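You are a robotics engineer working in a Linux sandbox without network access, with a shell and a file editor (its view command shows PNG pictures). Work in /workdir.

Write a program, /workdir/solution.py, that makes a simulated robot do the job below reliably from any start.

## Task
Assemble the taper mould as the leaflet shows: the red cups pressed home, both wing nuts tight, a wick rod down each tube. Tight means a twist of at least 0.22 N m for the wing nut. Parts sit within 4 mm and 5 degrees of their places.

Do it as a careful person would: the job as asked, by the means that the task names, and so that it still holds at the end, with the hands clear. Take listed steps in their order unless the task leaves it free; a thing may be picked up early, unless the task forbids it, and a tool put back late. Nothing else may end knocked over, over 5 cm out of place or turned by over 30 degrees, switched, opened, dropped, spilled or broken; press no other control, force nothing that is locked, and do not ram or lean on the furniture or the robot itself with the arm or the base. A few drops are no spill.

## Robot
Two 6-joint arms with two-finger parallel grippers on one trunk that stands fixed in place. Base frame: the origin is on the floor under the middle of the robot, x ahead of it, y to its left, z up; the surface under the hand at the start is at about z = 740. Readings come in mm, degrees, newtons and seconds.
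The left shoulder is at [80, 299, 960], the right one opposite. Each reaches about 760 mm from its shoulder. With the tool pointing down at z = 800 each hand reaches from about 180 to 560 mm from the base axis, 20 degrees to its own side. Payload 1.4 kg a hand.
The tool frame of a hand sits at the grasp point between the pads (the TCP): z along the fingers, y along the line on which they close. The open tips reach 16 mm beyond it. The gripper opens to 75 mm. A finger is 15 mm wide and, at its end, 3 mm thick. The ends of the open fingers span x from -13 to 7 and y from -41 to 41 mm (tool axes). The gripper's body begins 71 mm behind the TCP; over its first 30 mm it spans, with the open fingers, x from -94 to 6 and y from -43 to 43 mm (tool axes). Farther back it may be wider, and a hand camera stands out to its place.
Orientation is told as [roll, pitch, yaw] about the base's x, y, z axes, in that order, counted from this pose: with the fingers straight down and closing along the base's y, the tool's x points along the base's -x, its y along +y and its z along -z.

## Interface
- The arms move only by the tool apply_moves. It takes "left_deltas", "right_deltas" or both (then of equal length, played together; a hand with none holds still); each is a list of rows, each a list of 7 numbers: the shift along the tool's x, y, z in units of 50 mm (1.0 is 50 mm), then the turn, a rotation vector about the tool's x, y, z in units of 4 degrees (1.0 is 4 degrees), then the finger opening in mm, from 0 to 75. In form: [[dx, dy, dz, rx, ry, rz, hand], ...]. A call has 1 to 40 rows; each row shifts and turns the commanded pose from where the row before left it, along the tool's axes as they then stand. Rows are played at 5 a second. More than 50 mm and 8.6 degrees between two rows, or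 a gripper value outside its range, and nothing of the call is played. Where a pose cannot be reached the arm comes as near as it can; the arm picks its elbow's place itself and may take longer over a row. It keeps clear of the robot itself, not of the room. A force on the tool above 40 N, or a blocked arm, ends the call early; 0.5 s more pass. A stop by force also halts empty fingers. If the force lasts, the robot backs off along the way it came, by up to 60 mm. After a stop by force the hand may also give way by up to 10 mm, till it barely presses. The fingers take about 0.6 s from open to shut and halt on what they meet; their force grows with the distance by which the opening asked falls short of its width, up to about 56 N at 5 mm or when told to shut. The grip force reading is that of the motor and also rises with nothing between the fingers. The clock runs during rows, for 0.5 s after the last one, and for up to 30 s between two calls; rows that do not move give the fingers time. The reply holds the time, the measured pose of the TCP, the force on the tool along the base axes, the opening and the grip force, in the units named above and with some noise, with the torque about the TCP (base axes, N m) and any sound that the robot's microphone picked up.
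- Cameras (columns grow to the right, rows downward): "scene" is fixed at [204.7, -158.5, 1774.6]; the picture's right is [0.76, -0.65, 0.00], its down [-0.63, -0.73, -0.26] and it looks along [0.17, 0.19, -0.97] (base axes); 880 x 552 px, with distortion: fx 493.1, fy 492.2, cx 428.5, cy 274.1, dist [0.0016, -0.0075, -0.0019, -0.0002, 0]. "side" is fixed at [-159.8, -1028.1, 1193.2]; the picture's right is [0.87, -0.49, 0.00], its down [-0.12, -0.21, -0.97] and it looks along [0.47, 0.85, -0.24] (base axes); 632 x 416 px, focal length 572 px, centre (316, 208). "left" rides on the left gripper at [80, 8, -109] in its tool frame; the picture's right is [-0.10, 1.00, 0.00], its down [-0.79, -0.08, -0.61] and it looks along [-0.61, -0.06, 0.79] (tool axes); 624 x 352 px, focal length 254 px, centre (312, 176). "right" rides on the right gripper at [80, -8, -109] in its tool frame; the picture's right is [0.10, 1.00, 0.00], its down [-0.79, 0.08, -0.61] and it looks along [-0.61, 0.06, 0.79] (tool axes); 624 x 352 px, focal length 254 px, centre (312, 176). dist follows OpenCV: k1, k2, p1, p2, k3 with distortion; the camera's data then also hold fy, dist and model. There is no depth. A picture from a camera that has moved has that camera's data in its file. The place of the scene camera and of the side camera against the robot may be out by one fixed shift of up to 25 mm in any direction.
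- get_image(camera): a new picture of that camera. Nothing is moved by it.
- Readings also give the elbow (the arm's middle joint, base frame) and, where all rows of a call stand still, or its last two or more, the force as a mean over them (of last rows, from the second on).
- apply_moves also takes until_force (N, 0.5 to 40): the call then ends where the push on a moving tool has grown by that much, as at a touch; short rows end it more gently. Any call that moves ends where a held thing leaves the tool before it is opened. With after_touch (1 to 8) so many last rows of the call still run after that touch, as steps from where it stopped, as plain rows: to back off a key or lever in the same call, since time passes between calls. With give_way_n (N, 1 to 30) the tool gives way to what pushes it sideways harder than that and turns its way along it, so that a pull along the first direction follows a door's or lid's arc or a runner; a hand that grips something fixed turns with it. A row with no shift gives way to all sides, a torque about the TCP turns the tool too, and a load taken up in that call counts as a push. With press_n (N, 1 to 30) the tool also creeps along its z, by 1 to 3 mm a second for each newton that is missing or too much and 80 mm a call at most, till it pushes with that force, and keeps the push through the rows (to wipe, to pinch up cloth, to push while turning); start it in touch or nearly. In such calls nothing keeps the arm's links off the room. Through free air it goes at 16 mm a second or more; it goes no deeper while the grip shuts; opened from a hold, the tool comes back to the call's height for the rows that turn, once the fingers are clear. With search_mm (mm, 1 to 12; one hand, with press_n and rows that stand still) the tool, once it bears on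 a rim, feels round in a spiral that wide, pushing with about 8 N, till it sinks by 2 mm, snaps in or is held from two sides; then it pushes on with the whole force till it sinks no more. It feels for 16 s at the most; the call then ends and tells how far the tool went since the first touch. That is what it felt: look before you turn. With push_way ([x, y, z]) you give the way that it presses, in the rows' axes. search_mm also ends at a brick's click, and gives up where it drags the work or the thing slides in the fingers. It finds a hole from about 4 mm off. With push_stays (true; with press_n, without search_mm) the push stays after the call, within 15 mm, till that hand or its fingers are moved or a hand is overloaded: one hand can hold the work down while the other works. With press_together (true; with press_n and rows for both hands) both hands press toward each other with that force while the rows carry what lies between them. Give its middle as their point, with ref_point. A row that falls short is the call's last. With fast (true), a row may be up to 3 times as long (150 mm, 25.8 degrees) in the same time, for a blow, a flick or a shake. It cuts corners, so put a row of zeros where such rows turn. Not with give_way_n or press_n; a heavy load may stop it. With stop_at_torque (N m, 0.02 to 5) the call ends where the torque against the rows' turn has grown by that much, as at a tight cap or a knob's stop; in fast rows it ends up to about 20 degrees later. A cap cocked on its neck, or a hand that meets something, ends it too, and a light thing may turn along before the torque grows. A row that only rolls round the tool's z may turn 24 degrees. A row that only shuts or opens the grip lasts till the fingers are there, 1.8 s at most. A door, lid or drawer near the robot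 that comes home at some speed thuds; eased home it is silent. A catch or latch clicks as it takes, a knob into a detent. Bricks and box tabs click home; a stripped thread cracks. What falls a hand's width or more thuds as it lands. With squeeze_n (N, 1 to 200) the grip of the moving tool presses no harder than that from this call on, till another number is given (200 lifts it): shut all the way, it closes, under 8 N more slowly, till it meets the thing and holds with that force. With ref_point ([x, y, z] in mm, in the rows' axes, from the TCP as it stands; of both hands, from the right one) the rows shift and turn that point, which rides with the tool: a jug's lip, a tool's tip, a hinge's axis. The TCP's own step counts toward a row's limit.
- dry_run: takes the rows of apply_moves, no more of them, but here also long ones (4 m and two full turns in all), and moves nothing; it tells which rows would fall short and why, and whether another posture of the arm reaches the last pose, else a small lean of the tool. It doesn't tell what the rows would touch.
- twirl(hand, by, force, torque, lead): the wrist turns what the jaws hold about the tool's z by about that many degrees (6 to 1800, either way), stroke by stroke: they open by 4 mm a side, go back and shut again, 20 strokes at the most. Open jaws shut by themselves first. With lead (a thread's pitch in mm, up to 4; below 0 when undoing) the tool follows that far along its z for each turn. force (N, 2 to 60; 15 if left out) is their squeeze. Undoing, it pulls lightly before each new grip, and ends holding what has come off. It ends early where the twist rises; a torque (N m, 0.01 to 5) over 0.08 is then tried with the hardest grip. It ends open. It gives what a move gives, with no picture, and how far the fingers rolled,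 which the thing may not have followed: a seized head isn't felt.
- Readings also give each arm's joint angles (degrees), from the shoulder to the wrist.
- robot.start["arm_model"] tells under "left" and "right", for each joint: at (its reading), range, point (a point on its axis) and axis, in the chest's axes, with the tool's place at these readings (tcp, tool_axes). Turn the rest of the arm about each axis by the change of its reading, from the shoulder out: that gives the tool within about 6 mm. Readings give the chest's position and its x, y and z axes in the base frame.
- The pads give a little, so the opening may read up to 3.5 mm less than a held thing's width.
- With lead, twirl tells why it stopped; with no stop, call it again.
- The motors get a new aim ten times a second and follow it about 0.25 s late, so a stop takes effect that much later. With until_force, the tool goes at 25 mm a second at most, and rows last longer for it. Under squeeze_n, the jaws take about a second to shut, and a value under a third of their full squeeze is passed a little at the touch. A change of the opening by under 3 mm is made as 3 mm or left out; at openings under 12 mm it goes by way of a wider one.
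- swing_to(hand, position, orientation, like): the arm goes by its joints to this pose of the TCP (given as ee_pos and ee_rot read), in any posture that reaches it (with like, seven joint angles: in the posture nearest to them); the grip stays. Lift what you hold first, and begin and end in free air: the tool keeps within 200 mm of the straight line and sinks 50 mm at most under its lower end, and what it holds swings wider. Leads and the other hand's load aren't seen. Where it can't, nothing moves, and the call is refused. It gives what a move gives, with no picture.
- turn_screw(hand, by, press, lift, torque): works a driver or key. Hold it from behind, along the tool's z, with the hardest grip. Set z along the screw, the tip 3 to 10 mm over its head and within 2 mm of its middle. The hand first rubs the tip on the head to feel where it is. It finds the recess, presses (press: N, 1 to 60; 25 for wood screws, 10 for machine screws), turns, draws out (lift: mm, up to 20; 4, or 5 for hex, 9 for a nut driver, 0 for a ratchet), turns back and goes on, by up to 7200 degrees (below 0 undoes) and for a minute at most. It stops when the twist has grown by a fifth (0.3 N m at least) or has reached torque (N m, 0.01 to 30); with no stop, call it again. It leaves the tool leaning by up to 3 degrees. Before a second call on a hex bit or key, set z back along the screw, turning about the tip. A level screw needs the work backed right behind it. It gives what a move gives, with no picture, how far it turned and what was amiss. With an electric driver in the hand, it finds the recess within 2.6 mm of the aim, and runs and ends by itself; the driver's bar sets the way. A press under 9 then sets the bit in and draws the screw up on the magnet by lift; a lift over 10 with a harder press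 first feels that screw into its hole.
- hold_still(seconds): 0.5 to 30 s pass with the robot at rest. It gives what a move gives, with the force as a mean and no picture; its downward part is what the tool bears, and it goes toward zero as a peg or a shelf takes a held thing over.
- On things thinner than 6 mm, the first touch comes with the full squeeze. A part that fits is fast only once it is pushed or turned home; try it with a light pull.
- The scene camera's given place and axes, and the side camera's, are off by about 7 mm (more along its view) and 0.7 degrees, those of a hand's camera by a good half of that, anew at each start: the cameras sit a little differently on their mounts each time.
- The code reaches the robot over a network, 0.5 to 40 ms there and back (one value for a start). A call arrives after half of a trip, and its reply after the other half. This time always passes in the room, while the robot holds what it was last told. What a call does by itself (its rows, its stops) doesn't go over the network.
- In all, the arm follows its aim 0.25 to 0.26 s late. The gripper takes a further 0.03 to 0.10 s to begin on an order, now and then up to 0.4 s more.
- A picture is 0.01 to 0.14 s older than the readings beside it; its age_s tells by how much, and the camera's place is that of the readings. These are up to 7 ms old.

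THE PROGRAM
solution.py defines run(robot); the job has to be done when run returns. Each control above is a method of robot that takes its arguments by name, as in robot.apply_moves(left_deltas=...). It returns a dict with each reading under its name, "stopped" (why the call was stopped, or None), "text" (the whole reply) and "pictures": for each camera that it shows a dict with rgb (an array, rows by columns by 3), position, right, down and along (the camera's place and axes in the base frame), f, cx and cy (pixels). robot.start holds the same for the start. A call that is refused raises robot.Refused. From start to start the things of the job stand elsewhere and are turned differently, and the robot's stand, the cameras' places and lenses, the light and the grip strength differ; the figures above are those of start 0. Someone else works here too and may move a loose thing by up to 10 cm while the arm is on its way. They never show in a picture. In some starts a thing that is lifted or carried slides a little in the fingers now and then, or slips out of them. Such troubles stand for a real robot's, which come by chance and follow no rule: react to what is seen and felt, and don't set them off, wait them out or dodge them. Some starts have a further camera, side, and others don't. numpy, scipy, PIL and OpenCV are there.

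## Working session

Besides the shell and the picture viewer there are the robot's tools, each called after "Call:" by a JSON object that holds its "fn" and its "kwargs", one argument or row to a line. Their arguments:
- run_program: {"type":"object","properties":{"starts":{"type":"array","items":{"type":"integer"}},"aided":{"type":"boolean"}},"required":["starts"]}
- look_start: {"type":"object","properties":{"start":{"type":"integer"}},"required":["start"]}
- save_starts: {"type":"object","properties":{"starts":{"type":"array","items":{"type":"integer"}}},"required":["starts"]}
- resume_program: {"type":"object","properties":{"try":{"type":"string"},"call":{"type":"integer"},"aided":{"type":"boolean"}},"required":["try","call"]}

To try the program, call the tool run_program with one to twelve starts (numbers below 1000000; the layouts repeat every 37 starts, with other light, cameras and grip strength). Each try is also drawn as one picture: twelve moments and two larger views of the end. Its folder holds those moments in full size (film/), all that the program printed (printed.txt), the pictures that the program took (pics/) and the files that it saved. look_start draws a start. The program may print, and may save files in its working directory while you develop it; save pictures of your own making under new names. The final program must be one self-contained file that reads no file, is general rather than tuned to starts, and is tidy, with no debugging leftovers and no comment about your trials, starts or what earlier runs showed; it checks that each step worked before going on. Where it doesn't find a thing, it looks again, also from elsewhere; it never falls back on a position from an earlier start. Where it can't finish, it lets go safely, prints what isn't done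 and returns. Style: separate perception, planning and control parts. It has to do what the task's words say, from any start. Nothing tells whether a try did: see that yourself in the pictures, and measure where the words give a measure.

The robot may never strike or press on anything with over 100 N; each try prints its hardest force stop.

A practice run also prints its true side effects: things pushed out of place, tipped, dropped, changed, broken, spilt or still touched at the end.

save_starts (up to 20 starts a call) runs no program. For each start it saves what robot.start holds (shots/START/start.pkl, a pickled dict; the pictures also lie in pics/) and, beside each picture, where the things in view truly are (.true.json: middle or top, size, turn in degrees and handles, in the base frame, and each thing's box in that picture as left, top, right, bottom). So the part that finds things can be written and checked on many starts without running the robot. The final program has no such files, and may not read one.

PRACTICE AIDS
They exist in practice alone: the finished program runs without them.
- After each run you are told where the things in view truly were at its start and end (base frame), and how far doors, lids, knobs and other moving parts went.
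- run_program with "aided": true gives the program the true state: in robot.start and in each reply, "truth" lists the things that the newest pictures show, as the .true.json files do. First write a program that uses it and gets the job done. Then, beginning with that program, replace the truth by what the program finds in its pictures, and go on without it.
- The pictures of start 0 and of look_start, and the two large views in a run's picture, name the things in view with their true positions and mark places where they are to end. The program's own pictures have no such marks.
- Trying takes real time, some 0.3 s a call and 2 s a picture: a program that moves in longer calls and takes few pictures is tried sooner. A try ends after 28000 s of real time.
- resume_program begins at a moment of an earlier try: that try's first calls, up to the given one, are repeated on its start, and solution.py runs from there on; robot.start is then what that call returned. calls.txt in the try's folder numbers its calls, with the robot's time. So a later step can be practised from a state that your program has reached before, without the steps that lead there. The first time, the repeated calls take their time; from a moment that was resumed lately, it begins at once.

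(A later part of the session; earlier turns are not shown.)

```bash
cd /workdir/dev; cat src/g_workspace.py src/p_job.py
```

```text
# ======================================================================================================
# Perception: what is known of the table
# ======================================================================================================

SEATED = 0.6  # the share of its outline that a rod or a nut shows at least when it sits right
MOST_ROD_TURN = 3.5 * DEG
ON_THE_THREAD = np.outer(np.linspace(THREAD_END - THREAD_START, 0, 4), EZ)
ON_THE_RIM = 6.5 * heading(np.arange(8) * np.pi / 4) + 7.3 * EZ


class Interrupted(Exception):
    """A step didn't go as planned."""


class Workspace:
    """The parts that lie about or sit in the mould, kept up to date from every picture."""

    def __init__(self, board, random):
        self.random, self.platform = random, carry(invert(board), PLATFORM)
        self.parts, self.held, self.leaflet, self.views, self.mat_colours = [], None, None, [], {}
        self.lost = {kind: MAT_TOP * EZ for kind in KINDS}  # where to begin a search that is due
        self.sought = None  # the kind that is being searched for

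    def loose(self, kind):
        return [part for part in self.parts if part.kind is kind and part.place is None]

    def mounted(self, kind):
        return {part.place: part for part in self.parts if part.kind is kind and part.place is not None}

    def slack(self):
        return [part for part in self.parts if part.slack]

    def free_places(self, kind):
        return [place for place in range(kind.count) if place not in self.mounted(kind)]

    def missing(self, kind):
        return sum(part.kind is kind and not part.doubtful for part in self.parts + [self.held] if part) < kind.count

    def lose(self, part):
        self.lost[part.kind] = part.middle
        if part in self.parts:
            self.parts.remove(part)

    def pieces(self, but=None):
        return [piece for part in self.parts if part is not but for piece in part.pieces]

    def pieces_in_mould(self):
        return [piece for part in self.parts if part.place is not None for piece in part.pieces]

    def screens(self, but=None):
        return np.r_[FIXED_SCREENS, bounds(self.pieces(but), -1)]

    def prepare(self, view, camera):
        """Readies a view for judging colours. Tells whether that worked."""
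        colour = mat_colour(view)
        view.mat_colour = self.mat_colours[camera] = self.mat_colours.get(camera) if colour is None else colour
        if view.mat_colour is not None and self.leaflet is None:
            self.leaflet = find_leaflet(view)
        view.hide((self.leaflet or []) + [self.platform], 4)
        return view.mat_colour is not None

    def disturb(self, part):
        """Forgets the pictures so far, as a part may have moved since."""
        self.views, part.views, part.sharp = [], [], False

    def take_in(self, view):
        """Drops the parts that a new view belies, and adds those that it shows besides."""
        self.views = self.views[-15:] + [view]
        for part in [part for part in self.parts if part.place is None]:
            share, quality = evidence(view, part, self.screens(part))
            if share > 0.5 and quality < 0.5 and outline_share(view, part, self.screens(part)) > 0.36:
                quality = 0.5
            closest = all(view.scale(part.middle) > 1.2 * other.scale(part.middle) for other in part.views)
            if share > 0.6 and quality < (0.5 if closest else 0.4 if view.scale(part.middle) > 1.1 else 0.15):
                self.lose(part)
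            elif share > 0.5 and quality > 0.4:
                self._add_view(part, view)
        self._find_mounted(view)
        self._consider(Part(PLATE, resting_plate()), view)
        for frame in standing_rods(view):
            self._consider(Part(ROD, frame), view)
        for kind in KINDS:
            if self._expects(kind):
                self._seek(kind, view)
        for frame in standing_tubes(view):
            self._consider(Part(TUBE, frame), view)

    def _expects(self, kind):
        """Whether a further part of a kind may lie about. One that seems to be known may yet prove a mistake."""
        held = self.held is not None and self.held.kind is kind
        return self.missing(kind) if kind is PLATE else len(self.mounted(kind)) + held < kind.count

    def _seek(self, kind, view):
        tried, area = [], SEARCH_AREA if kind is self.sought else WORK_AREA
        for _ in range(10):
            known = self.pieces() + POSTS + [BASE, BLOCK] * (kind in (TUBE, PLATE))
            fresh = [pixel for pixel in blobs(view, kind, known, area) if all(norm(pixel - old) > 3 for old in tried)]
            if not fresh:
                return
            tried.append(fresh[0])
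            frame = search_pose(kind, [view], pos(view.camera), view.ray(fresh[0]), self.screens(), self.random)
            self._consider(Part(kind, frame), view)

    def _consider(self, part, view):
        if not self._expects(part.kind) or any(norm(other.middle - part.middle) < 20 for other in self.parts):
            return
        share, quality = evidence(view, part, self.screens())
        if share > 0.35 and quality > 0.5:
            for other in self.views:
                share, quality = evidence(other, part, self.screens())
                if other is view or (share > 0.5 and quality > 0.4):
                    self._add_view(part, other)
            turn_top_up(part)
            self.parts.append(part)

    @staticmethod
    def _add_view(part, view):
        """Keeps the three views that tell most: close ones, and those from other sides."""
        left, part.views, part.sharp = part.views + [view], [], False
        while left and len(part.views) < 3:
            def worth(candidate):
                apart = [angle_between(pos(candidate.camera) - part.middle, pos(kept.camera) - part.middle)
                         for kept in part.views]
                return candidate.scale(part.middle) * (0.4 + min(apart + [0.6]))
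            part.views.append(left.pop(int(np.argmax([worth(candidate) for candidate in left]))))

    def _fit_seated(self, part, seats, views):
        """The best fit of a nut or a rod at any turn and at one of these offsets from its place."""
        screens, points = self.screens(part), pos(PLACES[part.kind][part.place]) + seats
        frames = pose(about(EZ, np.arange(0, 180, 5) * DEG)[:, None], points).reshape(-1, 4, 4)
        scores = sum(Patch(view, part.kind, part.middle, screens).scores(frames) for view in views)
        doubt = spread((0.6, 0.6, 1.5), (1, 1, 5))
        return fit_part(Part(part.kind, part.frame, views), frames[np.argsort(-scores)[:12]], doubt, screens)

    def _shown_in_place(self, part, view):
        """How much of a mounted part a view should show, and how well its colour and its outline do show there.

        Takes note of how a nut or a rod is turned, how high a nut stands, and where a rod has caught on the rim.
        """
        if part.kind in (NUT, ROD) and view.shows(part.middle):
            place, views = pos(PLACES[part.kind][part.place]), part.views[-2:] + [view]
            if part.kind is NUT:
                fit = self._fit_seated(part, ON_THE_THREAD, [view])
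                place = np.r_[place[:2], np.clip(pos(fit.frame)[2], THREAD_END, THREAD_START)]
            else:
                fit, caught = (self._fit_seated(part, seats, views) for seats in (np.zeros((1, 3)), ON_THE_RIM))
                if caught.share > fit.share + 0.1:
                    fit, place = caught, pos(caught.frame)
                part.views, part.sharp = views, True
            part.frame = pose(about(EZ, yaw_of(fit.frame)), place)
        return *evidence(view, part, self.screens(part)), outline_share(view, part, self.screens(part))

    def confirm(self, part, view):
        """Checks in a view that a part sits in its place, and that the flag of a rod stands crosswise."""
        part.checked = False
        share, quality, outline = (0, 0, 0) if view is None else self._shown_in_place(part, view)
        if share > 0.3:
            if quality < 0.2 and outline < 0.3:
                self.lose(part)
                raise Interrupted(f"the {part.kind.name} isn't in its place")
            turned = part.kind is ROD and part.fast and abs(np.sin(yaw_of(part.frame))) > np.sin(MOST_ROD_TURN)
            caught = part.kind is ROD and norm(pos(part.frame) - pos(PLACES[ROD][part.place])) > 3
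            loose = part.kind is ROD or (part.kind is NUT and pos(part.frame)[2] > THREAD_START - 3)
            part.checked = not (turned or caught or (loose and outline < SEATED))
            part.doubts = 0 if part.checked else part.doubts + 1

    def _find_mounted(self, view):
        """Looks in their places for missing parts of the kind whose turn it is."""
        for kind in [kind for kind in ORDER if self.free_places(kind)][:1]:
            for place in self.free_places(kind):
                part = Part(kind, PLACES[kind][place], place=place, checked=True)
                if (self.missing(kind) or kind is ROD) and view.shows(part.middle) and view.scale(part.middle) > 0.7:
                    if min(self._shown_in_place(part, view)) > 0.55:
                        self.parts.append(part)

    def sharpen(self, part):
        """Finds a loose part's pose as well as its views allow."""
        kind, screens, before = part.kind, self.screens(part), part.frame
        if part.sharp or not part.views or part not in self.parts:
            return
        if stands(part, ROD):
            starts, doubt = [pose(swing(axis_of(before), EZ) @ rot(before), pos(before))], spread(2, (0.2, 0.2, 10))
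        else:
            starts = [before] if stands(part, TUBE) or kind is PLATE else self._likely_poses(part, screens)
            resting = unrest(kind, starts[0]) < {NUT: 0, ROD: 3.5}.get(kind, 9) * DEG
            starts = [lowered(kind, levelled(kind, starts[0]))] if resting else starts
            doubt = spread((3, 3, 0.3), (0.2, 0.2, 8)) if resting else spread((2, 2, 1.5), 8)
        if kind is TUBE and not stands(part, TUBE):
            starts = [fit_lying_tube(part, starts + [before], screens)]
        fit = fit_part(part, [aligned(kind, start, before) for start in starts], doubt, screens)
        part.frame, part.sharp, part.clarity = aligned(kind, fit.frame, before), True, fit.found / max(fit.sought, 30)
        if kind is CUP:
            turn_top_up(part)
        self.parts = [other for other in self.parts
                      if other is part or other not in self.loose(kind) or other.overlap(part) < 0.3]

    def clearest(self, kind):
        """The loose parts of a kind, their poses sharpened. Of too many, the least clear ones are left out."""
        for part in self.loose(kind):
            self.sharpen(part)
        return sorted(self.loose(kind), key=lambda part: -part.clarity)[:len(self.free_places(kind))]

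    def _likely_poses(self, part, screens):
        """The pose that suits the colours best; for a nut, also the best one for each way that it can rest."""
        eye = pos(part.views[0].camera)
        return [search_pose(part.kind, part.views, eye, part.middle - eye, screens, self.random, rests)
                for rests in [None] + [NUT.rests[:1], NUT.rests[1:2], NUT.rests[2:]] * (part.kind is NUT)]
# ======================================================================================================
# The job
# ======================================================================================================

# Where each hand looks first, for the left one: the TCP's place, then the tool's tilt and roll in degrees.
SURVEY = (((-60, 260, 960), 0, 0), ((-20, 300, 960), 0, -90), ((-20, 300, 950), 5, 80), ((-40, 60, 950), 10, 0),
          ((-20, 60, 940), 15, -60), ((-60, 0, 930), 25, 50), ((-40, 150, 920), 0, 10))
SEARCH_POINTS = np.stack(grid([-160, 0, 150, 280], [-450, -225, 0, 225, 450], [MAT_TOP]), 1)
CLOSE_LOOKS = [175, 220, 290]
PARDONED = {CUP: 1, TUBE: 1, PLATE: 0, NUT: 1, ROD: 3}  # how often a grip may fail before a new one is preferred


class Job:
    def __init__(self, robot, board):
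        self.robot, self.board, self.random = robot, board, np.random.default_rng(0)
        self.workspace = Workspace(self.board, self.random)
        arms = {side: Arm(robot, side, self.board, self.random) for side in SIDES}
        self.planner = Planner(self.workspace, {side: arm.model for side, arm in arms.items()})
        self.hands = {side: Hand(arm, self.workspace, self.planner) for side, arm in arms.items()}
        self.unsurveyed = list(SIDES)

    def hand(self, side):
        """The hand of a side, with the other one out of its way."""
        for other in self.hands.values():
            if other.arm.side != side:
                other.park()
        return self.hands[side]

    def overview(self):
        for hand in self.hands.values():
            hand.park()
        view = View(self.robot.get_image(camera="scene")["pictures"]["scene"], invert(self.board))
        for hand in self.hands.values():
            arm = hand.arm
            view.hide(link_pieces(arm.model.shoulder(), chain(arm.joints)[0]), 4)
            view.hide([carry(arm.tool, piece) for piece in hand_pieces(arm.width) + camera_pieces(arm.model.seat())], 4)
        view.camera = fit_camera([view], board_edges, view.camera, spread(20, 1.5), (10, 6, 3, 3)).frame
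        if self.workspace.prepare(view, "scene"):
            self.workspace.take_in(view)

    def survey(self, side):
        hand, mirror = self.hand(side), SIDES[side]
        model = hand.arm.model
        for place, tilt, roll in SURVEY:
            place = np.array(place) * (1, mirror, 1)
            x, y, _ = place - pos(model.shoulder())
            rotation = about(EZ, np.arctan2(y, x)) @ about(EY, -tilt * DEG) @ about(EZ, mirror * roll * DEG)
            hand.travel(raised(model.solve(pose(rotation @ FINGERS_DOWN, place))[0], np.array(0.0)), WIDE_OPEN)
            hand.observe()

    def inspect(self, point, poorness, distances, but=None):
        """Looks at a point from the best side that a hand can get to, and gives the view."""
        side, joints = self.planner.viewpoint(point, poorness, self.workspace.screens(but), distances)
        if side is None:
            return None
        hand = self.hand(side)
        hand.travel(joints, WIDE_OPEN)
        return hand.observe()

    def examine(self, part):
        """Takes a close look at a part from some other side."""
        way = unit(EZ + 0.7 * heading(self.random.uniform(0, 2 * np.pi)))
        return self.inspect(part.middle, lambda ways: 6 * (1 - ways @ way), CLOSE_LOOKS, part)

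    def search(self, kind):
        """Looks for the missing parts of a kind: from high above, where one was last, then all over the table."""
        workspace = self.workspace
        last, workspace.sought = workspace.lost.pop(kind, MAT_TOP * EZ) * (1, 1, 0) + MAT_TOP * EZ, kind
        self.overview()
        for point in [last, *SEARCH_POINTS[np.argsort(norm(SEARCH_POINTS - last))]]:
            workspace.clearest(kind)
            if not workspace.missing(kind):
                break
            way = unit(EZ + 0.3 * heading(self.random.uniform(0, 2 * np.pi)))
            self.inspect(point, lambda ways: 12 * (1 - ways @ way), [270, 330])
        workspace.lost.pop(kind, None)
        workspace.sought = None

    def fetch(self, kind):
        """Takes the part of a kind that is easiest to go on with; a rod that has fallen comes first."""
        for other in KINDS:
            due = other in self.workspace.lost or (other is kind and not self.workspace.loose(kind))
            if due and self.workspace.missing(other):
                self.search(other)
        if not self.workspace.free_places(kind) or self.workspace.slack():
            return
        parts = self.workspace.clearest(kind)
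        if not parts:
            raise Interrupted(f"a {kind.name} is nowhere to be seen")
        fallen = [part for part in parts if kind is ROD and not stands(part, ROD)]
        taking = self.planner.plan_taking(fallen) if fallen else Taking()
        if not np.isfinite(taking.cost) and len(fallen) < len(parts):
            taking = self.planner.plan_taking([part for part in parts if part not in fallen])
        if not np.isfinite(taking.cost):
            self.examine(parts[self.random.integers(len(parts))])
            raise Interrupted(f"no way to take a {kind.name}")
        part = taking.part
        if kind is CUP and part.assurance < 0.5 and part.tilt > 20 * DEG:
            self.inspect(part.middle, lambda ways: 12 * (1 - abs(ways @ axis_of(part.frame))), CLOSE_LOOKS, part)
        else:
            self.hand(taking.side).take(taking)

    def put(self, hand):
        """Puts a held part into its place, or down for a new grip if it has to be or if this grip fails."""
        side, part = hand.arm.side, hand.part
        handicap = 4 * REGRIP_COST * max(hand.failures - PARDONED[part.kind], 0)
        putting = self.planner.plan_putting(side, part, hand.grip, handicap) if hand.failures < HOPELESS else Putting()
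        if not np.isfinite(putting.cost):
            hand.put_down(self.planner.plan_riddance(side, part, hand.grip))
        elif putting.place is None:
            hand.put_down(putting)
        else:
            hand.insert(putting)

    def press(self, cup):
        taking = self.planner.plan_pressing(self.workspace.mounted(TUBE).get(cup.place, cup))
        if not np.isfinite(taking.cost):
            raise Interrupted("no way to press the cup")
        self.hand(taking.side).press(taking, cup)

    def tighten(self, nut):
        turning = self.planner.plan_turning(nut)
        if not np.isfinite(turning.cost):
            raise Interrupted("no way to turn the nut")
        NutTurner(self.hand(turning.side), nut, turning).run()

    def take_out(self, part):
        """Takes a rod that only waits in a tube, or a part that sits awry."""
        part.fast = False
        taking = self.planner.plan_taking([part])
        if not np.isfinite(taking.cost):
            raise Interrupted(f"no way to take the {part.kind.name} out")
        self.hand(taking.side).take(taking)

    def step(self, kind):
        """Does the next thing for a kind of part."""
        holders, slack = [hand for hand in self.hands.values() if hand.part], self.workspace.slack()
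        unchecked = [part for part in self.workspace.mounted(kind).values() if not part.checked]
        awry = [part for part in unchecked if part.doubts > 1]
        if self.unsurveyed:
            self.survey(self.unsurveyed[0])
            del self.unsurveyed[0]
        elif holders:
            self.put(holders[0])
        elif awry:
            self.take_out(awry[0])
        elif unchecked:
            self.workspace.confirm(unchecked[0], self.examine(unchecked[0]))
        elif slack:
            {CUP: self.press, NUT: self.tighten, ROD: self.take_out}[slack[0].kind](slack[0])
        else:
            self.fetch(kind)

    def left(self, kind):
        """How many parts of a kind are still to do."""
        return kind.count - sum(part.checked and not part.slack for part in self.workspace.mounted(kind).values())

    def recover(self, kind):
        """Gets clear after a mishap. One with the guide plate may have upset the tubes."""
        for hand in self.hands.values():
            if not hand.parked:
                hand.recover()
        for tube in self.workspace.mounted(TUBE).values():
            tube.checked &= kind is not PLATE

    def work(self):
        """Mounts the parts in the leaflet's order, till all are in or one kind has taken too many tries."""
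        steps, mishaps = Counter(), Counter()
        while kind := next(filter(self.left, ORDER), None):
            if steps[kind] > 40 + 20 * kind.count or mishaps[kind] > 20 + 6 * kind.count:
                return
            steps[kind] += 1
            try:
                self.step(kind)
            except Interrupted as mishap:
                print(f"Trying again: {mishap}.")
                mishaps[kind] += 1
                self.recover(kind)

    def begin(self):
        for hand in self.hands.values():
            hand.arm.anchor()
        self.overview()

    def end(self):
        """Leaves the hands empty and clear of the work."""
        for hand in sorted(self.hands.values(), key=lambda hand: hand.part is None):
            for _ in range(3):
                try:
                    if hand.part:
                        hand.put_down(self.planner.plan_riddance(hand.arm.side, hand.part, hand.grip))
                    hand.park()
                except Interrupted:
                    hand.recover()


def look_for_board(robot):
    for camera in ("scene", "scene", "left", "right"):
        board = find_board(robot.get_image(camera=camera)["pictures"][camera])
        if board is not None:
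            return board
    return None


def run(robot):
    board = look_for_board(robot)
    if board is None:
        print("Nothing is done: the board with the mould is nowhere to be seen.")
        return
    job = Job(robot, board)
    try:
        job.begin()
        job.work()
    finally:
        job.end()
    undone = [f"{job.left(kind)} x {kind.name}" for kind in ORDER if job.left(kind)]
    print("Not done: " + ", ".join(undone) if undone else "The mould is assembled.")
```

```bash
cd /workdir/dev; sed -n 172,245p src/i_plans.py; cat src/f_parts.py
```

```text
class Planner:
    """Chooses the arm, the grip and the way of each move."""

    def __init__(self, workspace, models):
        self.workspace, self.models = workspace, models
        self.used_rests = []  # those of the part that is being worked on; none is used twice

    def obstacles(self, but=None):
        """All but one part. Once the guide plate is on, it and the tubes are as firm as a floor."""
        parts = [part for part in self.workspace.parts if part is not but]
        firm = [part for part in parts if part.place is not None and part.kind in (PLATE, TUBE)
                and self.workspace.mounted(PLATE)]
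        room = [self.workspace.platform + np.sign(PLATFORM - PLATFORM.mean(0)) * 12] + (self.workspace.leaflet or [])
        return Obstacles([piece for part in parts if part not in firm for piece in part.pieces] + FIXTURES + room,
                         FLOORS + [part.pieces[0] for part in firm])

    def rate(self, side, tools, openings, rise, obstacles, costs, keep=3, target=None):
        """For a table of tool poses, the cheapest of each column that can be reached from straight above.

        The hand has to be clear of the obstacles whether open or shut, and of the target while it is open.
        Gives the costs and the rows.
        """
        model, shape = self.models[side], tools.shape[:2]
        costs = np.where(slant(tools) < 62 * DEG, costs + np.zeros(shape), np.inf)
        live = np.isfinite(costs)
        joints = np.zeros((3, *shape, 6))
        joints[:, live] = model.solve(shifted(tools[live], np.array([0, 0.4, 1])[:, None, None] * rise * EZ))[0]
        costs[live] += strain(model, joints[0, live]) + strain(model, joints[2, live]) / 2 + joints[0, live, 5] ** 2 / 5
        openings = openings + np.zeros(shape)
        checked = ~np.isfinite(costs) | (openings > WIDE_OPEN)
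        costs[checked] = np.inf
        for _ in range(4):
            rank = np.argsort(np.argsort(np.where(checked, np.inf, costs), 0), 0)
            due = ~checked & (rank < keep) & (costs < np.where(checked, costs, np.inf).min(0) - 0.2)
            if due.any():
                wide = arm_balls(model, joints[:, due], openings[due])
                shut = arm_balls(model, joints[:2, due], np.maximum(openings[due] - 2.3 * FINGER_ROOM, 0))
                gaps = obstacles.gaps(np.r_[wide, shut], at_work=True).min(0)
                costs[due] += crowding(gaps if target is None else np.minimum(gaps, target.gaps(wide).min(0)))
                checked |= due
        costs[~checked] = np.inf
        return costs.min(0), costs.argmin(0)

    def takings(self, side, part, grips, obstacles):
        """The cost of taking a part with each grip, and the tool's poses for it.

        Either end of a lying tube may become its top. The fingers may come askew to the flag of a standing rod;
        they turn it as they shut.
        """
        kind, frame = part.kind, part.frame
        if kind.round and part.tilt > 3 * DEG:
            frame = pose(about(EZ, np.arctan2(frame[1, 2], frame[0, 2])) @ about(EY, part.tilt), pos(frame))
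        turns = spins(kind, free=stands(part, ROD)) if grips is GRIPS[kind] else (invert(frame) @ part.frame)[None]
        if kind is TUBE and not stands(part, TUBE):
            turns = np.r_[turns, turns @ pose(about(EX, np.pi))]
        tools = (frame @ turns)[:, None] @ grips.tools
        skew = np.arcsin(abs(tools[..., 2, 1]).clip(0, 1))
        costs = np.where(skew < 40 * DEG, (skew / (25 * DEG)) ** 2 + (slant(tools) / (45 * DEG)) ** 2, np.inf)
        if stands(part, ROD):
            askew = abs(turns[:, 1, :1]) * np.where(abs(grips.tools[:, 1, 1]) > 0.5, 1, 10)
            costs += np.where(askew < 0.8, 2 * askew ** 2, np.inf)
        sizes, best = widths(kind, turns[:, None] @ grips.tools), (np.full(len(grips.costs), np.inf), 0)
        target = None if kind is PLATE else Obstacles(part.pieces, [])
        for room, penalty in ROOMS:
            if best[0].min() > LAST_RESORT:
                rated = self.rate(side, tools, sizes + 2 * room, lift_height(part), obstacles,
                                  costs + grips.costs + penalty, target=target)
                best = np.minimum(best[0], rated[0]), np.where(rated[0] < best[0], rated[1], best[1])
        return best[0], tools[best[1], np.arange(len(grips.costs))]

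    def fittings(self, side, kind, place, grips, obstacles):
        """The cost of putting a part into its place with each grip, and the part's poses for it."""
# ======================================================================================================
# Perception: the parts
# ======================================================================================================

WORK_AREA, SEARCH_AREA = np.array([(-250, -480), (250, 480)]), np.array([(-290, -600), (350, 600)])
LEAFLET = corners((-2, -210, 0), (4, 210, 297))
TUBE_RIM, CUP_BORE = 11.1, 13.3
WIRE = np.outer(np.arange(-18, -102, -3.0), EZ)


def mat_colour(view):
    """The mat's log colour in this view; None if too little of it shows."""
    points, signs = colour_marks()
    points = points[(signs > 0) & view.shows(points)]
    return np.median(np.log(view.sample(view.rgb, view.project(points)) + 12.0), 0) if len(points) > 25 else None


def likeness(view, colour):
    """For each pixel, from -50 to 100, how well it, set against the mat, has the colour of a kind of part."""
    if not view.likenesses:
        tints = cv2.GaussianBlur(np.log(view.rgb + np.float32(12)), (0, 0), 0.7) - np.float32(view.mat_colour)
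        red, yellow, light = tints[..., 0] - tints[..., 1], tints[..., 1] - tints[..., 2], tints[..., 2]
        metal = np.min([(light - 0.25) / 2, 0.34 - red, 0.05 - yellow, 0.3 + yellow], 0)
        brass = np.minimum(yellow - 0.33, 0.75 - red)
        margins = {RED: red - 0.66, BRASS: brass, BLUE: -0.3 - yellow, BRIGHT: metal,
                   MIRROR: np.min([0.42 - red, 0.11 - yellow, 0.3 + yellow], 0)}
        view.likenesses = {key: np.clip(margin * 1500, -50, 100).astype(np.int8) for key, margin in margins.items()}
    return view.likenesses[colour]


def find_leaflet(view):
    """The leaflet that leans behind the board, as a list of pieces."""
    x, y, yaw = grid(np.arange(175, 280, 5.0), np.arange(-200, 201, 8.0), np.arange(-16, 17, 4) * DEG)
    frames = pose(about(EZ, yaw) @ about(EY, 25 * DEG), np.c_[x, y, np.full(len(x), TABLE_TOP)])
    along, up = grid(np.r_[-230, -218, np.linspace(-202, 202, 13), 218, 230], [-20, -8, 8, 20, 50, 80])
    points = carry(frames, np.c_[np.minimum(up, 0), along, np.maximum(up, 0)])
    signs = np.where((abs(along) < 210) & (up > 0), 1, -1)
    scores = (view.sample(likeness(view, BRIGHT), view.project(points)) > 0) * view.shows(points) @ signs
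    return [carry(frames[scores.argmax()], LEAFLET)] if scores.max() > 0.3 * (signs > 0).sum() else []


def ground(points):
    """The height of what a part would lie on at these points."""
    height = np.full(points.shape[:-1], TABLE_TOP, np.float32)
    x, y = points[..., 0], points[..., 1]
    for low, high in bounds([BOARD, BASE, BLOCK, RACK] + RESTS):
        if x.max() > low[0] and x.min() < high[0] and y.max() > low[1] and y.min() < high[1]:
            inset = np.minimum(np.minimum(x - low[0], high[0] - x), np.minimum(y - low[1], high[1] - y))
            height = np.maximum(height, np.minimum(high[2], low[2] + 40 * (inset - 1.5)))
    return height


def lowered(kind, frames):
    """The poses, raised or lowered till the part touches the ground."""
    points = carry(frames, kind.wires)
    return shifted(frames, (ground(points) - points[..., 2]).max(-1)[..., None] * EZ)


def level_around(kind, middle):
    ring = middle + (kind.radius + 4) * heading(np.arange(12) * np.pi / 6)
    return np.ptp(ground(np.r_[ring, (ring + middle) / 2])) < 1


class Patch:
    """The part of a picture round a place, in coarse cells, for trying many poses of a part at once."""

    def __init__(self, view, kind, middle, screens):
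        self.view, self.kind = view, kind
        self.side = 2 * int((1.2 * kind.radius + 10) / kind.grain)
        self.cell = kind.grain * view.scale(middle)
        self.origin = view.project(middle) - self.cell * self.side / 2
        pixels = self.origin + self.cell * (np.stack(grid(*[np.arange(self.side)] * 2), 1) + 0.5)
        points = pos(view.camera) + view.ray(pixels) * view.depth(middle)
        near = screens[(screens[:, 0] < points.max(0) + 250).all(1) & (screens[:, 1] > points.min(0) - 250).all(1)]
        self.open = (view.shows_pixels(pixels) & ~view.behind(points, near)).astype(np.float32)
        values = view.sample(likeness(view, MIRROR if kind is TUBE else kind.colour), pixels) / np.float32(100)
        if kind is TUBE:
            light = np.log(view.sample(view.rgb, pixels)[:, 2] + np.float32(12)).reshape(self.side, -1)
            ridge = cv2.morphologyEx(light, cv2.MORPH_TOPHAT, cv2.getStructuringElement(cv2.MORPH_ELLIPSE, (13, 13)))
            values = np.clip(np.minimum(values, 8 * (ridge.ravel() - 0.2)), -0.5, 1)
        self.values = values * self.open
        self.weight = np.clip(self.cell / 2, 0.2, 2)

    def covered(self, frames, points):
        to_camera = (invert(self.view.camera) @ frames).astype(np.float32)
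        seen = carry(to_camera, points)
        shift = self.view.centre - self.origin + self.view.lens_shift_at(self.origin)
        cells = (seen[..., :2] / np.maximum(seen[..., 2:], 1) * np.float32(self.view.focal / self.cell)
                 + np.float32(shift / self.cell))
        cells = np.clip(cells, 0, self.side - 1).astype(np.int32)
        covered = np.zeros((len(frames), self.side ** 2), np.float32)
        covered[np.arange(len(frames))[:, None], cells[..., 0] * self.side + cells[..., 1]] = 1
        return covered

    def scores(self, frames):
        batches = np.array_split(frames, len(frames) // 100 + 1)
        return np.concatenate([self.covered(batch, self.kind.skin) @ self.values for batch in batches])

    def evidence(self, frame):
        """The share of the part that is in sight, and the share of that which has the part's colour."""
        covered = self.covered(frame[None], self.kind.skin)[0]
        inner, outer = (cv2.dilate(covered.reshape(self.side, -1), np.ones((n, n))).ravel() for n in (5, 9))
        filled, spilt = (cells @ (self.values > 0.34) / max(cells @ self.open, 1) for cells in (covered, outer - inner))
        return covered @ self.open / covered.sum(), filled - spilt * (2 if self.kind is TUBE else 0.5)


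def rim_evidence(view, centres, screens=None, axes=np.eye(3)):
    """For tube rims at these centres: the share in sight, and how well a thin bright ring shows there."""
    spokes = heading(np.arange(16) * np.pi / 8) @ axes.T
    light = view.cue(BRIGHT)
    rings = [centres[:, None] + radius * spokes for radius in (TUBE_RIM, TUBE_RIM - 4, TUBE_RIM + 4)]
    rim, inner, outer = (cv2.remap(light, view.project(ring).astype(np.float32), None, cv2.INTER_LINEAR)
                         for ring in rings)
    seen = view.shows(rings[0]) & view.shows(rings[2]) & (unit(pos(view.camera) - rings[0]) @ axes[:, 2] > 0.5)
    if screens is not None:
        seen &= ~view.behind(rings[0].reshape(-1, 3), screens).reshape(seen.shape)
    ridge = np.clip((rim - np.maximum(inner, outer)) / 0.2, -0.5, 1)
    ridge[view.sample(likeness(view, RED), view.project(rings[0])) > 0] = 0
    return seen.mean(1), 1.2 * (ridge * seen).sum(1) / np.maximum(seen.sum(1), 1)


def wire_evidence(view, frames):
    """For poses of a rod: how many mm of its wire are in sight, and along how many a thin brass line shows."""
    points, brass = carry(frames, WIRE), view.cue(BRASS, 0.7)
    pixels, scales = view.project(points), view.scale(points)
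    steps = np.gradient(pixels, axis=-2)
    across = unit(steps[..., ::-1] * (1, -1) + 1e-9) * (2 * scales + 2)[..., None]
    left, middle, right = (view.sample(brass, pixels + side * across) for side in (-1, 0, 1))
    lengths = norm(steps) / scales * view.shows(points)
    return lengths.sum(-1), (lengths * np.clip((middle - np.maximum(left, right)) / 0.15, 0, 1)).sum(-1)


def standing_tubes(view):
    """Poses at which a view shows the rim of a tube that stands on the mat, the clearest first."""
    top = MAT_TOP + 82
    light = view.cue(BRIGHT)
    ridges = (cv2.morphologyEx(light, cv2.MORPH_TOPHAT, np.ones((3 + 2 * int(2 * view.scale(top * EZ)),) * 2)) > 0.15)
    x, y = grid(np.arange(-170, 190, 1.5), np.arange(-400, 400, 1.5))
    floor, shape = np.c_[x, y, np.full(len(x), top)], (len(np.unique(x)), -1)
    marked = (view.sample(ridges, view.project(floor)) & view.shows(floor)).reshape(shape).astype(np.float32)
    ring = (abs(norm(np.stack(np.mgrid[-9:10, -9:10], -1)) * 1.5 - TUBE_RIM) < 1.0).astype(np.float32)
    votes = cv2.filter2D(marked, -1, ring / ring.sum()).ravel()
    centres = floor[np.argsort(-votes)[:min(4000, (votes > 0.25).sum())]]
    frames = []
    if len(centres):
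        share, quality = rim_evidence(view, centres)
        quality = quality * (share > 0.75)
        while quality.max() > 0.5 and len(frames) < 8:
            best = centres[quality.argmax()]
            frames.append(pose(position=best - 41 * EZ))
            quality[norm(centres - best) < 20] = 0
    return frames


def racked_rod(x, yaw=np.pi / 2):
    return pose(about(EZ, yaw), (x, RACK[:, 1].mean(), MAT_TOP - ROD.vertices[:, 2].min()))


def resting_plate():
    return pose(about(EZ, np.pi / 2), np.concatenate(RESTS).mean(0) * (1, 0, 0) + (RESTS[0][:, 2].max() + 4) * EZ)


def standing_rods(view):
    """The poses that suit a view best for rods in the holes of the rack."""
    frames = []
    for x in RACK_HOLES:
        turned = racked_rod(x, np.arange(0, 180, 10) * DEG)
        if view.shows(pos(turned[0])):
            frames.append(turned[Patch(view, ROD, pos(turned[0]), FIXED_SCREENS).scores(turned).argmax()])
    return frames


def stands(part, kind):
    return part.kind is kind and part.tilt < 25 * DEG


def evidence(view, part, screens):
    """How much of a part a view should show, and how well it does show it there (both from 0 to 1)."""
    if view.depth(part.middle) < 50 or norm(view.project(part.middle) - view.centre) > norm(view.size):
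        return 0.0, 0.0
    findings = [] if stands(part, TUBE) else [Patch(view, part.kind, part.middle, screens).evidence(part.frame)]
    if part.kind is TUBE:
        end = part.frame @ pose(about(EX, np.pi * (axis_of(part.frame) @ (pos(view.camera) - part.middle) < 0)))
        x, y = grid(*[np.arange(-2, 2.1, 1.0)] * 2)
        share, quality = rim_evidence(view, carry(end, np.c_[x, y, np.full(len(x), 41)]), screens, rot(end))
        findings.append((share.mean(), quality.max()))
    return max(findings, key=lambda finding: finding[1] * (finding[0] > 0.5))


def blobs(view, kind, known, area):
    """The middle pixels of the patches of a kind's colour that no known piece explains, the largest first."""
    mask = view.paint(((likeness(view, kind.colour) > 0) & (view.free > 0)).astype(np.uint8), known, 0, 2)
    if view.scale(MAT_TOP * EZ + pos(view.camera) * (1, 1, 0)) > 0.8:
        mask = cv2.morphologyEx(mask, cv2.MORPH_OPEN, np.ones((3, 3)))
    _, _, stats, pixels = cv2.connectedComponentsWithStats(mask)
    places = view.at_height(pixels, MAT_TOP + 10)
    sizes = stats[:, cv2.CC_STAT_AREA] / view.scale(places) ** 2 / (len(kind.skin) * (0.7 * kind.grain) ** 2 / 4)
    inside = ((places[:, :2] > area[0]) & (places[:, :2] < area[1])).all(1)
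    order = [i for i in np.argsort(-np.minimum(sizes, 1)) if i and inside[i] and 0.12 < sizes[i] < 6]
    return pixels[order[:8]]


def attitudes(kind, rests, any_way):
    """Orientations to try for a part: as it rests on level ground, or leaning in any way."""
    yaws = about(EZ, np.arange(0, 360, 15 if kind is not PLATE else 5) * DEG)
    resting = np.concatenate([yaws @ swing(up, EZ) for up in rests])
    if not any_way:
        return resting
    yaw, tilt, spin = grid(np.arange(0, 360, 24) * DEG, np.arange(25, 160, 22) * DEG,
                           np.arange(0, 1 if kind.round else 180, 22.5) * DEG)
    return np.r_[resting, about(EZ, yaw) @ about(EX, tilt) @ about(EZ, spin)]


def nearest_rest(kind, frames):
    """For each pose, the direction that would point up if the part settled, in the board's frame."""
    ups = rot(frames)[..., 2, :]
    rests = np.r_[kind.rests, np.array(kind.rests) * (-1, -1, 1 if kind in (NUT, ROD) else -1)]
    rests = rests + 0 * ups[..., None, :]
    if kind.round:
        rests[..., 1, :] = unit(ups * (1, 1, 0) + 1e-6 * EX)
    nearest = np.take_along_axis(rests, (rests * ups[..., None, :]).sum(-1).argmax(-1)[..., None, None], -2)
    return (rot(frames) @ np.swapaxes(nearest, -1, -2))[..., 0]


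def unrest(kind, frames):
    return angle_between(nearest_rest(kind, frames), EZ)


def levelled(kind, frame):
    middle, rotation = carry(frame, kind.middle), swing(nearest_rest(kind, frame), EZ) @ rot(frame)
    return pose(rotation, middle - rotation @ kind.middle)


def hollowness(view, frames):
    """For the end of a cup that faces the camera: how much darker it is inside its rim, and how well it shows.

    The latter is negative where that end is the one that should be closed.
    """
    facing = (unit(pos(view.camera) - pos(frames)) * axis_of(frames)).sum(-1)
    end = 15 * np.sign(facing)[:, None, None] * axis_of(frames)[:, None]
    spokes = heading(np.arange(16) * np.pi / 8)
    rim, bore = (carry(frames, ring) + end for ring in (14.3 * spokes, np.r_[10.5 * spokes, 6 * spokes[::2]]))
    seen = (view.shows(rim) & (view.sample(likeness(view, RED), view.project(rim)) > 0)).mean(1)
    rim, bore = (np.log(view.sample(view.rgb, view.project(ring))[..., 0] + 12.0) for ring in (rim, bore))
    step = np.percentile(rim, 30, axis=1) - np.percentile(bore, 15, axis=1)
    return np.clip(step / 0.5, 0, 1), np.sign(facing) * np.clip((abs(facing) - 0.25) / 0.3, 0, 1) * seen ** 2


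def onto_ray(kind, rotations, eye, ray):
    """The poses with these orientations in which a part touches the ground and has its middle on a ray."""
    frames = lowered(kind, pose(rotations, eye + ray * (MAT_TOP + 5 - eye[2]) / ray[2]))
    for _ in range(2):
        middles = carry(frames, kind.middle)
        frames = lowered(kind, shifted(frames, eye + ray * ((middles[:, 2] - eye[2]) / ray[2])[:, None] - middles))
    return frames


def search_rod(views, eye, ray, screens):
    """The pose of a fallen rod with its flag on a ray. The wire tells which way it lies or leans."""
    def rate_wires(frames):
        findings = [wire_evidence(view, frames) for view in views]
        return sum(patch.weight * (found - 0.3 * sought) for patch, (sought, found) in zip(patches, findings))

    def rate(frames):
        scores = rate_wires(frames) + sum(patch.weight * patch.scores(frames) for patch in patches) / 2
        ends = carry(frames, ROD.body), carry(frames, WIRE)
        airborne = sum((points[..., 2] - ground(points)).min(-1) for points in ends)
        return scores - abs(scores) * 0.02 * np.clip(airborne - 3, 0, 10)

    def rods(yaw, tilt, spin):
        return onto_ray(ROD, about(EZ, yaw * DEG) @ about(EX, tilt * DEG) @ about(EZ, spin * DEG), eye, ray)

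    patches = [Patch(view, ROD, pos(rods(*np.array([[0], [90], [0]]))[0]), screens) for view in views]
    angles = np.stack(grid(np.arange(0, 360, 2.0), np.arange(66, 140, 4.0), (0, 90)))
    angles = angles[:, np.argsort(-rate_wires(rods(*angles)))[:60]]
    for steps in (grid([0], [0], range(0, 180, 30)), grid((-1, 0, 1), (-2, 0, 2), (-15, 0, 15))):
        angles = (angles[:, :, None] + np.array(steps)[:, None]).reshape(3, -1)
        angles = angles[:, np.argsort(-rate(rods(*angles)))[:12]]
    return rods(*angles)[0]


def search_pose(kind, views, eye, ray, screens, random, rests=None):
    """The pose, on the ground and near a ray, at which a part suits the colours in the views best.

    With rests, only poses in which one of these directions of the part points up are tried.
    """
    def rate(frames):
        scores = sum(patch.weight * patch.scores(frames) for patch in patches)
        for patch in patches * (kind is CUP):
            step, shown = hollowness(patch.view, frames)
            scores += 20 * patch.weight * step * np.maximum(shown, 0) * (axis_of(frames)[:, 2] > 0.5)
        middles = carry(frames, kind.middle)
        unlikely = 0.08 * np.minimum(unrest(kind, frames) / (12 * DEG), 1) + 0.01 * (middles[:, 2] - ground(middles))
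        return scores - abs(scores) * unlikely

    if kind is ROD:
        return search_rod(views, eye, ray, screens)
    rough = eye + ray * (MAT_TOP + 5 - eye[2]) / ray[2]
    any_way = rests is None and (kind is NUT or (kind is CUP and not level_around(kind, rough)))
    rests = kind.rests[kind is TUBE:] if rests is None else rests
    frames = onto_ray(kind, attitudes(kind, rests, any_way), eye, ray)
    middle = np.median(carry(frames, kind.middle), 0)
    patches = [Patch(view, kind, middle, screens) for view in views]
    scores = rate(frames)
    for size in (1.0, 0.8, 0.6, 0.4, 0.25):
        kept = np.argsort(-scores)[:int(4 + 20 * size ** 2)]
        parents = frames[np.resize(kept, 120)]
        steps = random.normal(size=(120, 6)) * size * np.r_[4, 4, 0, np.full(3, min(10, 220 / kind.radius) * DEG)]
        steps[:, 3:5] *= any_way * (random.random((120, 1)) < 0.6)
        children = nudged(parents, steps)
        children = shifted(children, steps[:, :3] + carry(parents, kind.middle) - carry(children, kind.middle))
        children = lowered(kind, children)
        frames, scores = np.r_[frames[kept], children], np.r_[scores[kept], rate(children)]
    return frames[scores.argmax()]


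def turn_top_up(part):
    """Makes the open end of a cup, or the upper end of a tube, its top."""
    votes = axis_of(part.frame)[2] + 0.1
    if part.kind is CUP:
        findings = [(*hollowness(view, part.frame[None]), view.scale(part.middle)) for view in part.views]
        seen = sum((2 * step[0] - 1) * shown[0] * scale ** 2 for step, shown, scale in findings)
        votes = 1e-3 * votes + (seen if abs(seen) > part.assurance else part.assurance)
        part.assurance = min(abs(votes), 1.0)
    part.frame = part.frame @ pose(about(EX, np.pi * (part.kind.round and votes < 0)))


def part_edges(view, kind, frame):
    """The edges that a part with this pose shows in a view."""
    pieces = [carry(frame, piece) for piece in kind.pieces]
    end = np.sign(axis_of(frame) @ (pos(view.camera) - pos(frame)))
    upper = frame if end > 0 else frame @ pose(about(EX, np.pi))
    facing = abs(unit(pos(view.camera) - carry(upper, kind.vertices[:, 2].max() * EZ)) @ axis_of(frame)) > 0.3
    edges = [silhouette_edges(view, pieces[:kind.stout], MIRROR if kind is TUBE else kind.colour)]
    if kind is CUP and end > 0 and facing:
        edges.append(moved_edges(frame, circle_edges(15 * EZ, CUP_BORE, HOLE_IN_WOOD)))
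    if kind is TUBE and facing:
        rims = np.r_[circle_edges(41 * EZ, 12, BRIGHT, 32), circle_edges(41 * EZ, 10.2, -np.array(BRIGHT), 32)]
        edges = edges * int(abs(axis_of(frame)[2]) < 0.5) + [moved_edges(upper, rims)]
    if kind is ROD and axis_of(frame)[2] < 0.9:
        edges.append(silhouette_edges(view, pieces[2:], BRASS, 5.0))
    if kind is PLATE:
        holes = [circle_edges((x, 0, 4), 13.3, DARK) for x in SOCKETS]
        edges.append(moved_edges(upper, np.concatenate(holes)))
    return np.concatenate(edges)


def fit_part(part, starts, doubt, screens, reaches=(5, 3, 2), squash=1.0):
    """The best fit of a part to the edges in its views, of those that begin at these poses."""
    def outline(view, frame):
        edges = part_edges(view, part.kind, frame)
        edges[:, 0, 1] *= squash
        return edges[~view.behind(edges[:, 0], screens)]

    fits = [fit_pose(part.views, outline, start, doubt, reaches) for start in starts]
    return max(fits, key=lambda fit: 3 * fit.found - fit.sought)


def fit_lying_tube(part, frames, screens):
    """Shifts a lying tube from these poses, along itself and across, to where its edges suit best.

    Its colour tells little, as it mirrors what lies round it.
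    """
    def best(frames, across, along):
        sides = unit(np.cross(axis_of(frames), EZ))
        starts = shifted(frames, along[:, None, None] * axis_of(frames) + across[:, None, None] * sides)
        starts = lowered(TUBE, starts.reshape(-1, 4, 4))
        return fit_part(part, starts, spread((5, 5, 0.3), (0.2, 0.2, 10)), screens, (9, 4, 2)).frame[None]

    frames = best(np.array(frames), *grid([-7, 0, 7], [-18, 0, 18]))
    frames = best(frames, *grid([0], np.arange(-30, 31, 6)))
    return best(frames, *grid([-4, 0, 4], [-4, 0, 4]))[0]


def aligned(kind, frame, like):
    """Of the poses that look the same for a kind of part, the nearest to another."""
    if kind.round and axis_of(frame) @ axis_of(like) < 0:
        frame = frame @ pose(about(EX, np.pi))
    if kind.round:
        return pose(swing(axis_of(like), axis_of(frame)) @ rot(like), pos(frame))
    return frame @ pose(about(EZ, np.pi * (frame[:3, 0] @ like[:3, 0] < 0)))


def outline_share(view, part, screens):
    """The share of a part's outline that a view shows about where it should be."""
    fit = fit_part(Part(part.kind, part.frame, [view]), [part.frame], spread((2, 2, 0.5), (1, 1, 4)), screens)
    return fit.found / max(fit.sought, 20)


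def fit_held(view, seat, kind, frame, opening):
    """The pose of a held part in the tool's frame. It is thought to be the given one, but may have slid or swung."""
    close = copy.copy(view)
    close.camera, close.free = seat, np.ones_like(view.free)
    part, screens = Part(kind, frame, [close]), bounds(finger_pieces(opening) + HAND_BODY)
    doubt, pads = spread((1.2, 0.6, 1.2), (1.0, 2.0, 1.0)), pose(position=(-1, 0, 8))
    squash = min((opening + 1) / np.ptp(CUP.vertices[:, 1]), 1) if kind is CUP else 1
    fit = fit_part(part, [frame], doubt, screens, (6, 3, 2), squash)
    steps = np.array([0] if kind is TUBE else [-1, 0, 1])  # a tube's rim tells too little of its distance
    x, z, swung = grid(4 * steps, 5 * steps, np.arange(-3, 4) * min(250 / kind.radius, 13) * DEG)
    slid = frame @ pose(position=np.outer(np.arange(-9, 10) * kind.radius / 12, EZ))
    for starts in [slid] * kind.round + [pads @ pose(about(EY, swung), np.c_[x, 0 * x, z]) @ invert(pads) @ frame]:
        if fit.share < 0.45:
            other = fit_part(part, starts, doubt, screens, (6, 3, 2), squash)
            fit = other if other.share > 0.55 and other.found > fit.found + 15 else fit
    return fit
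```

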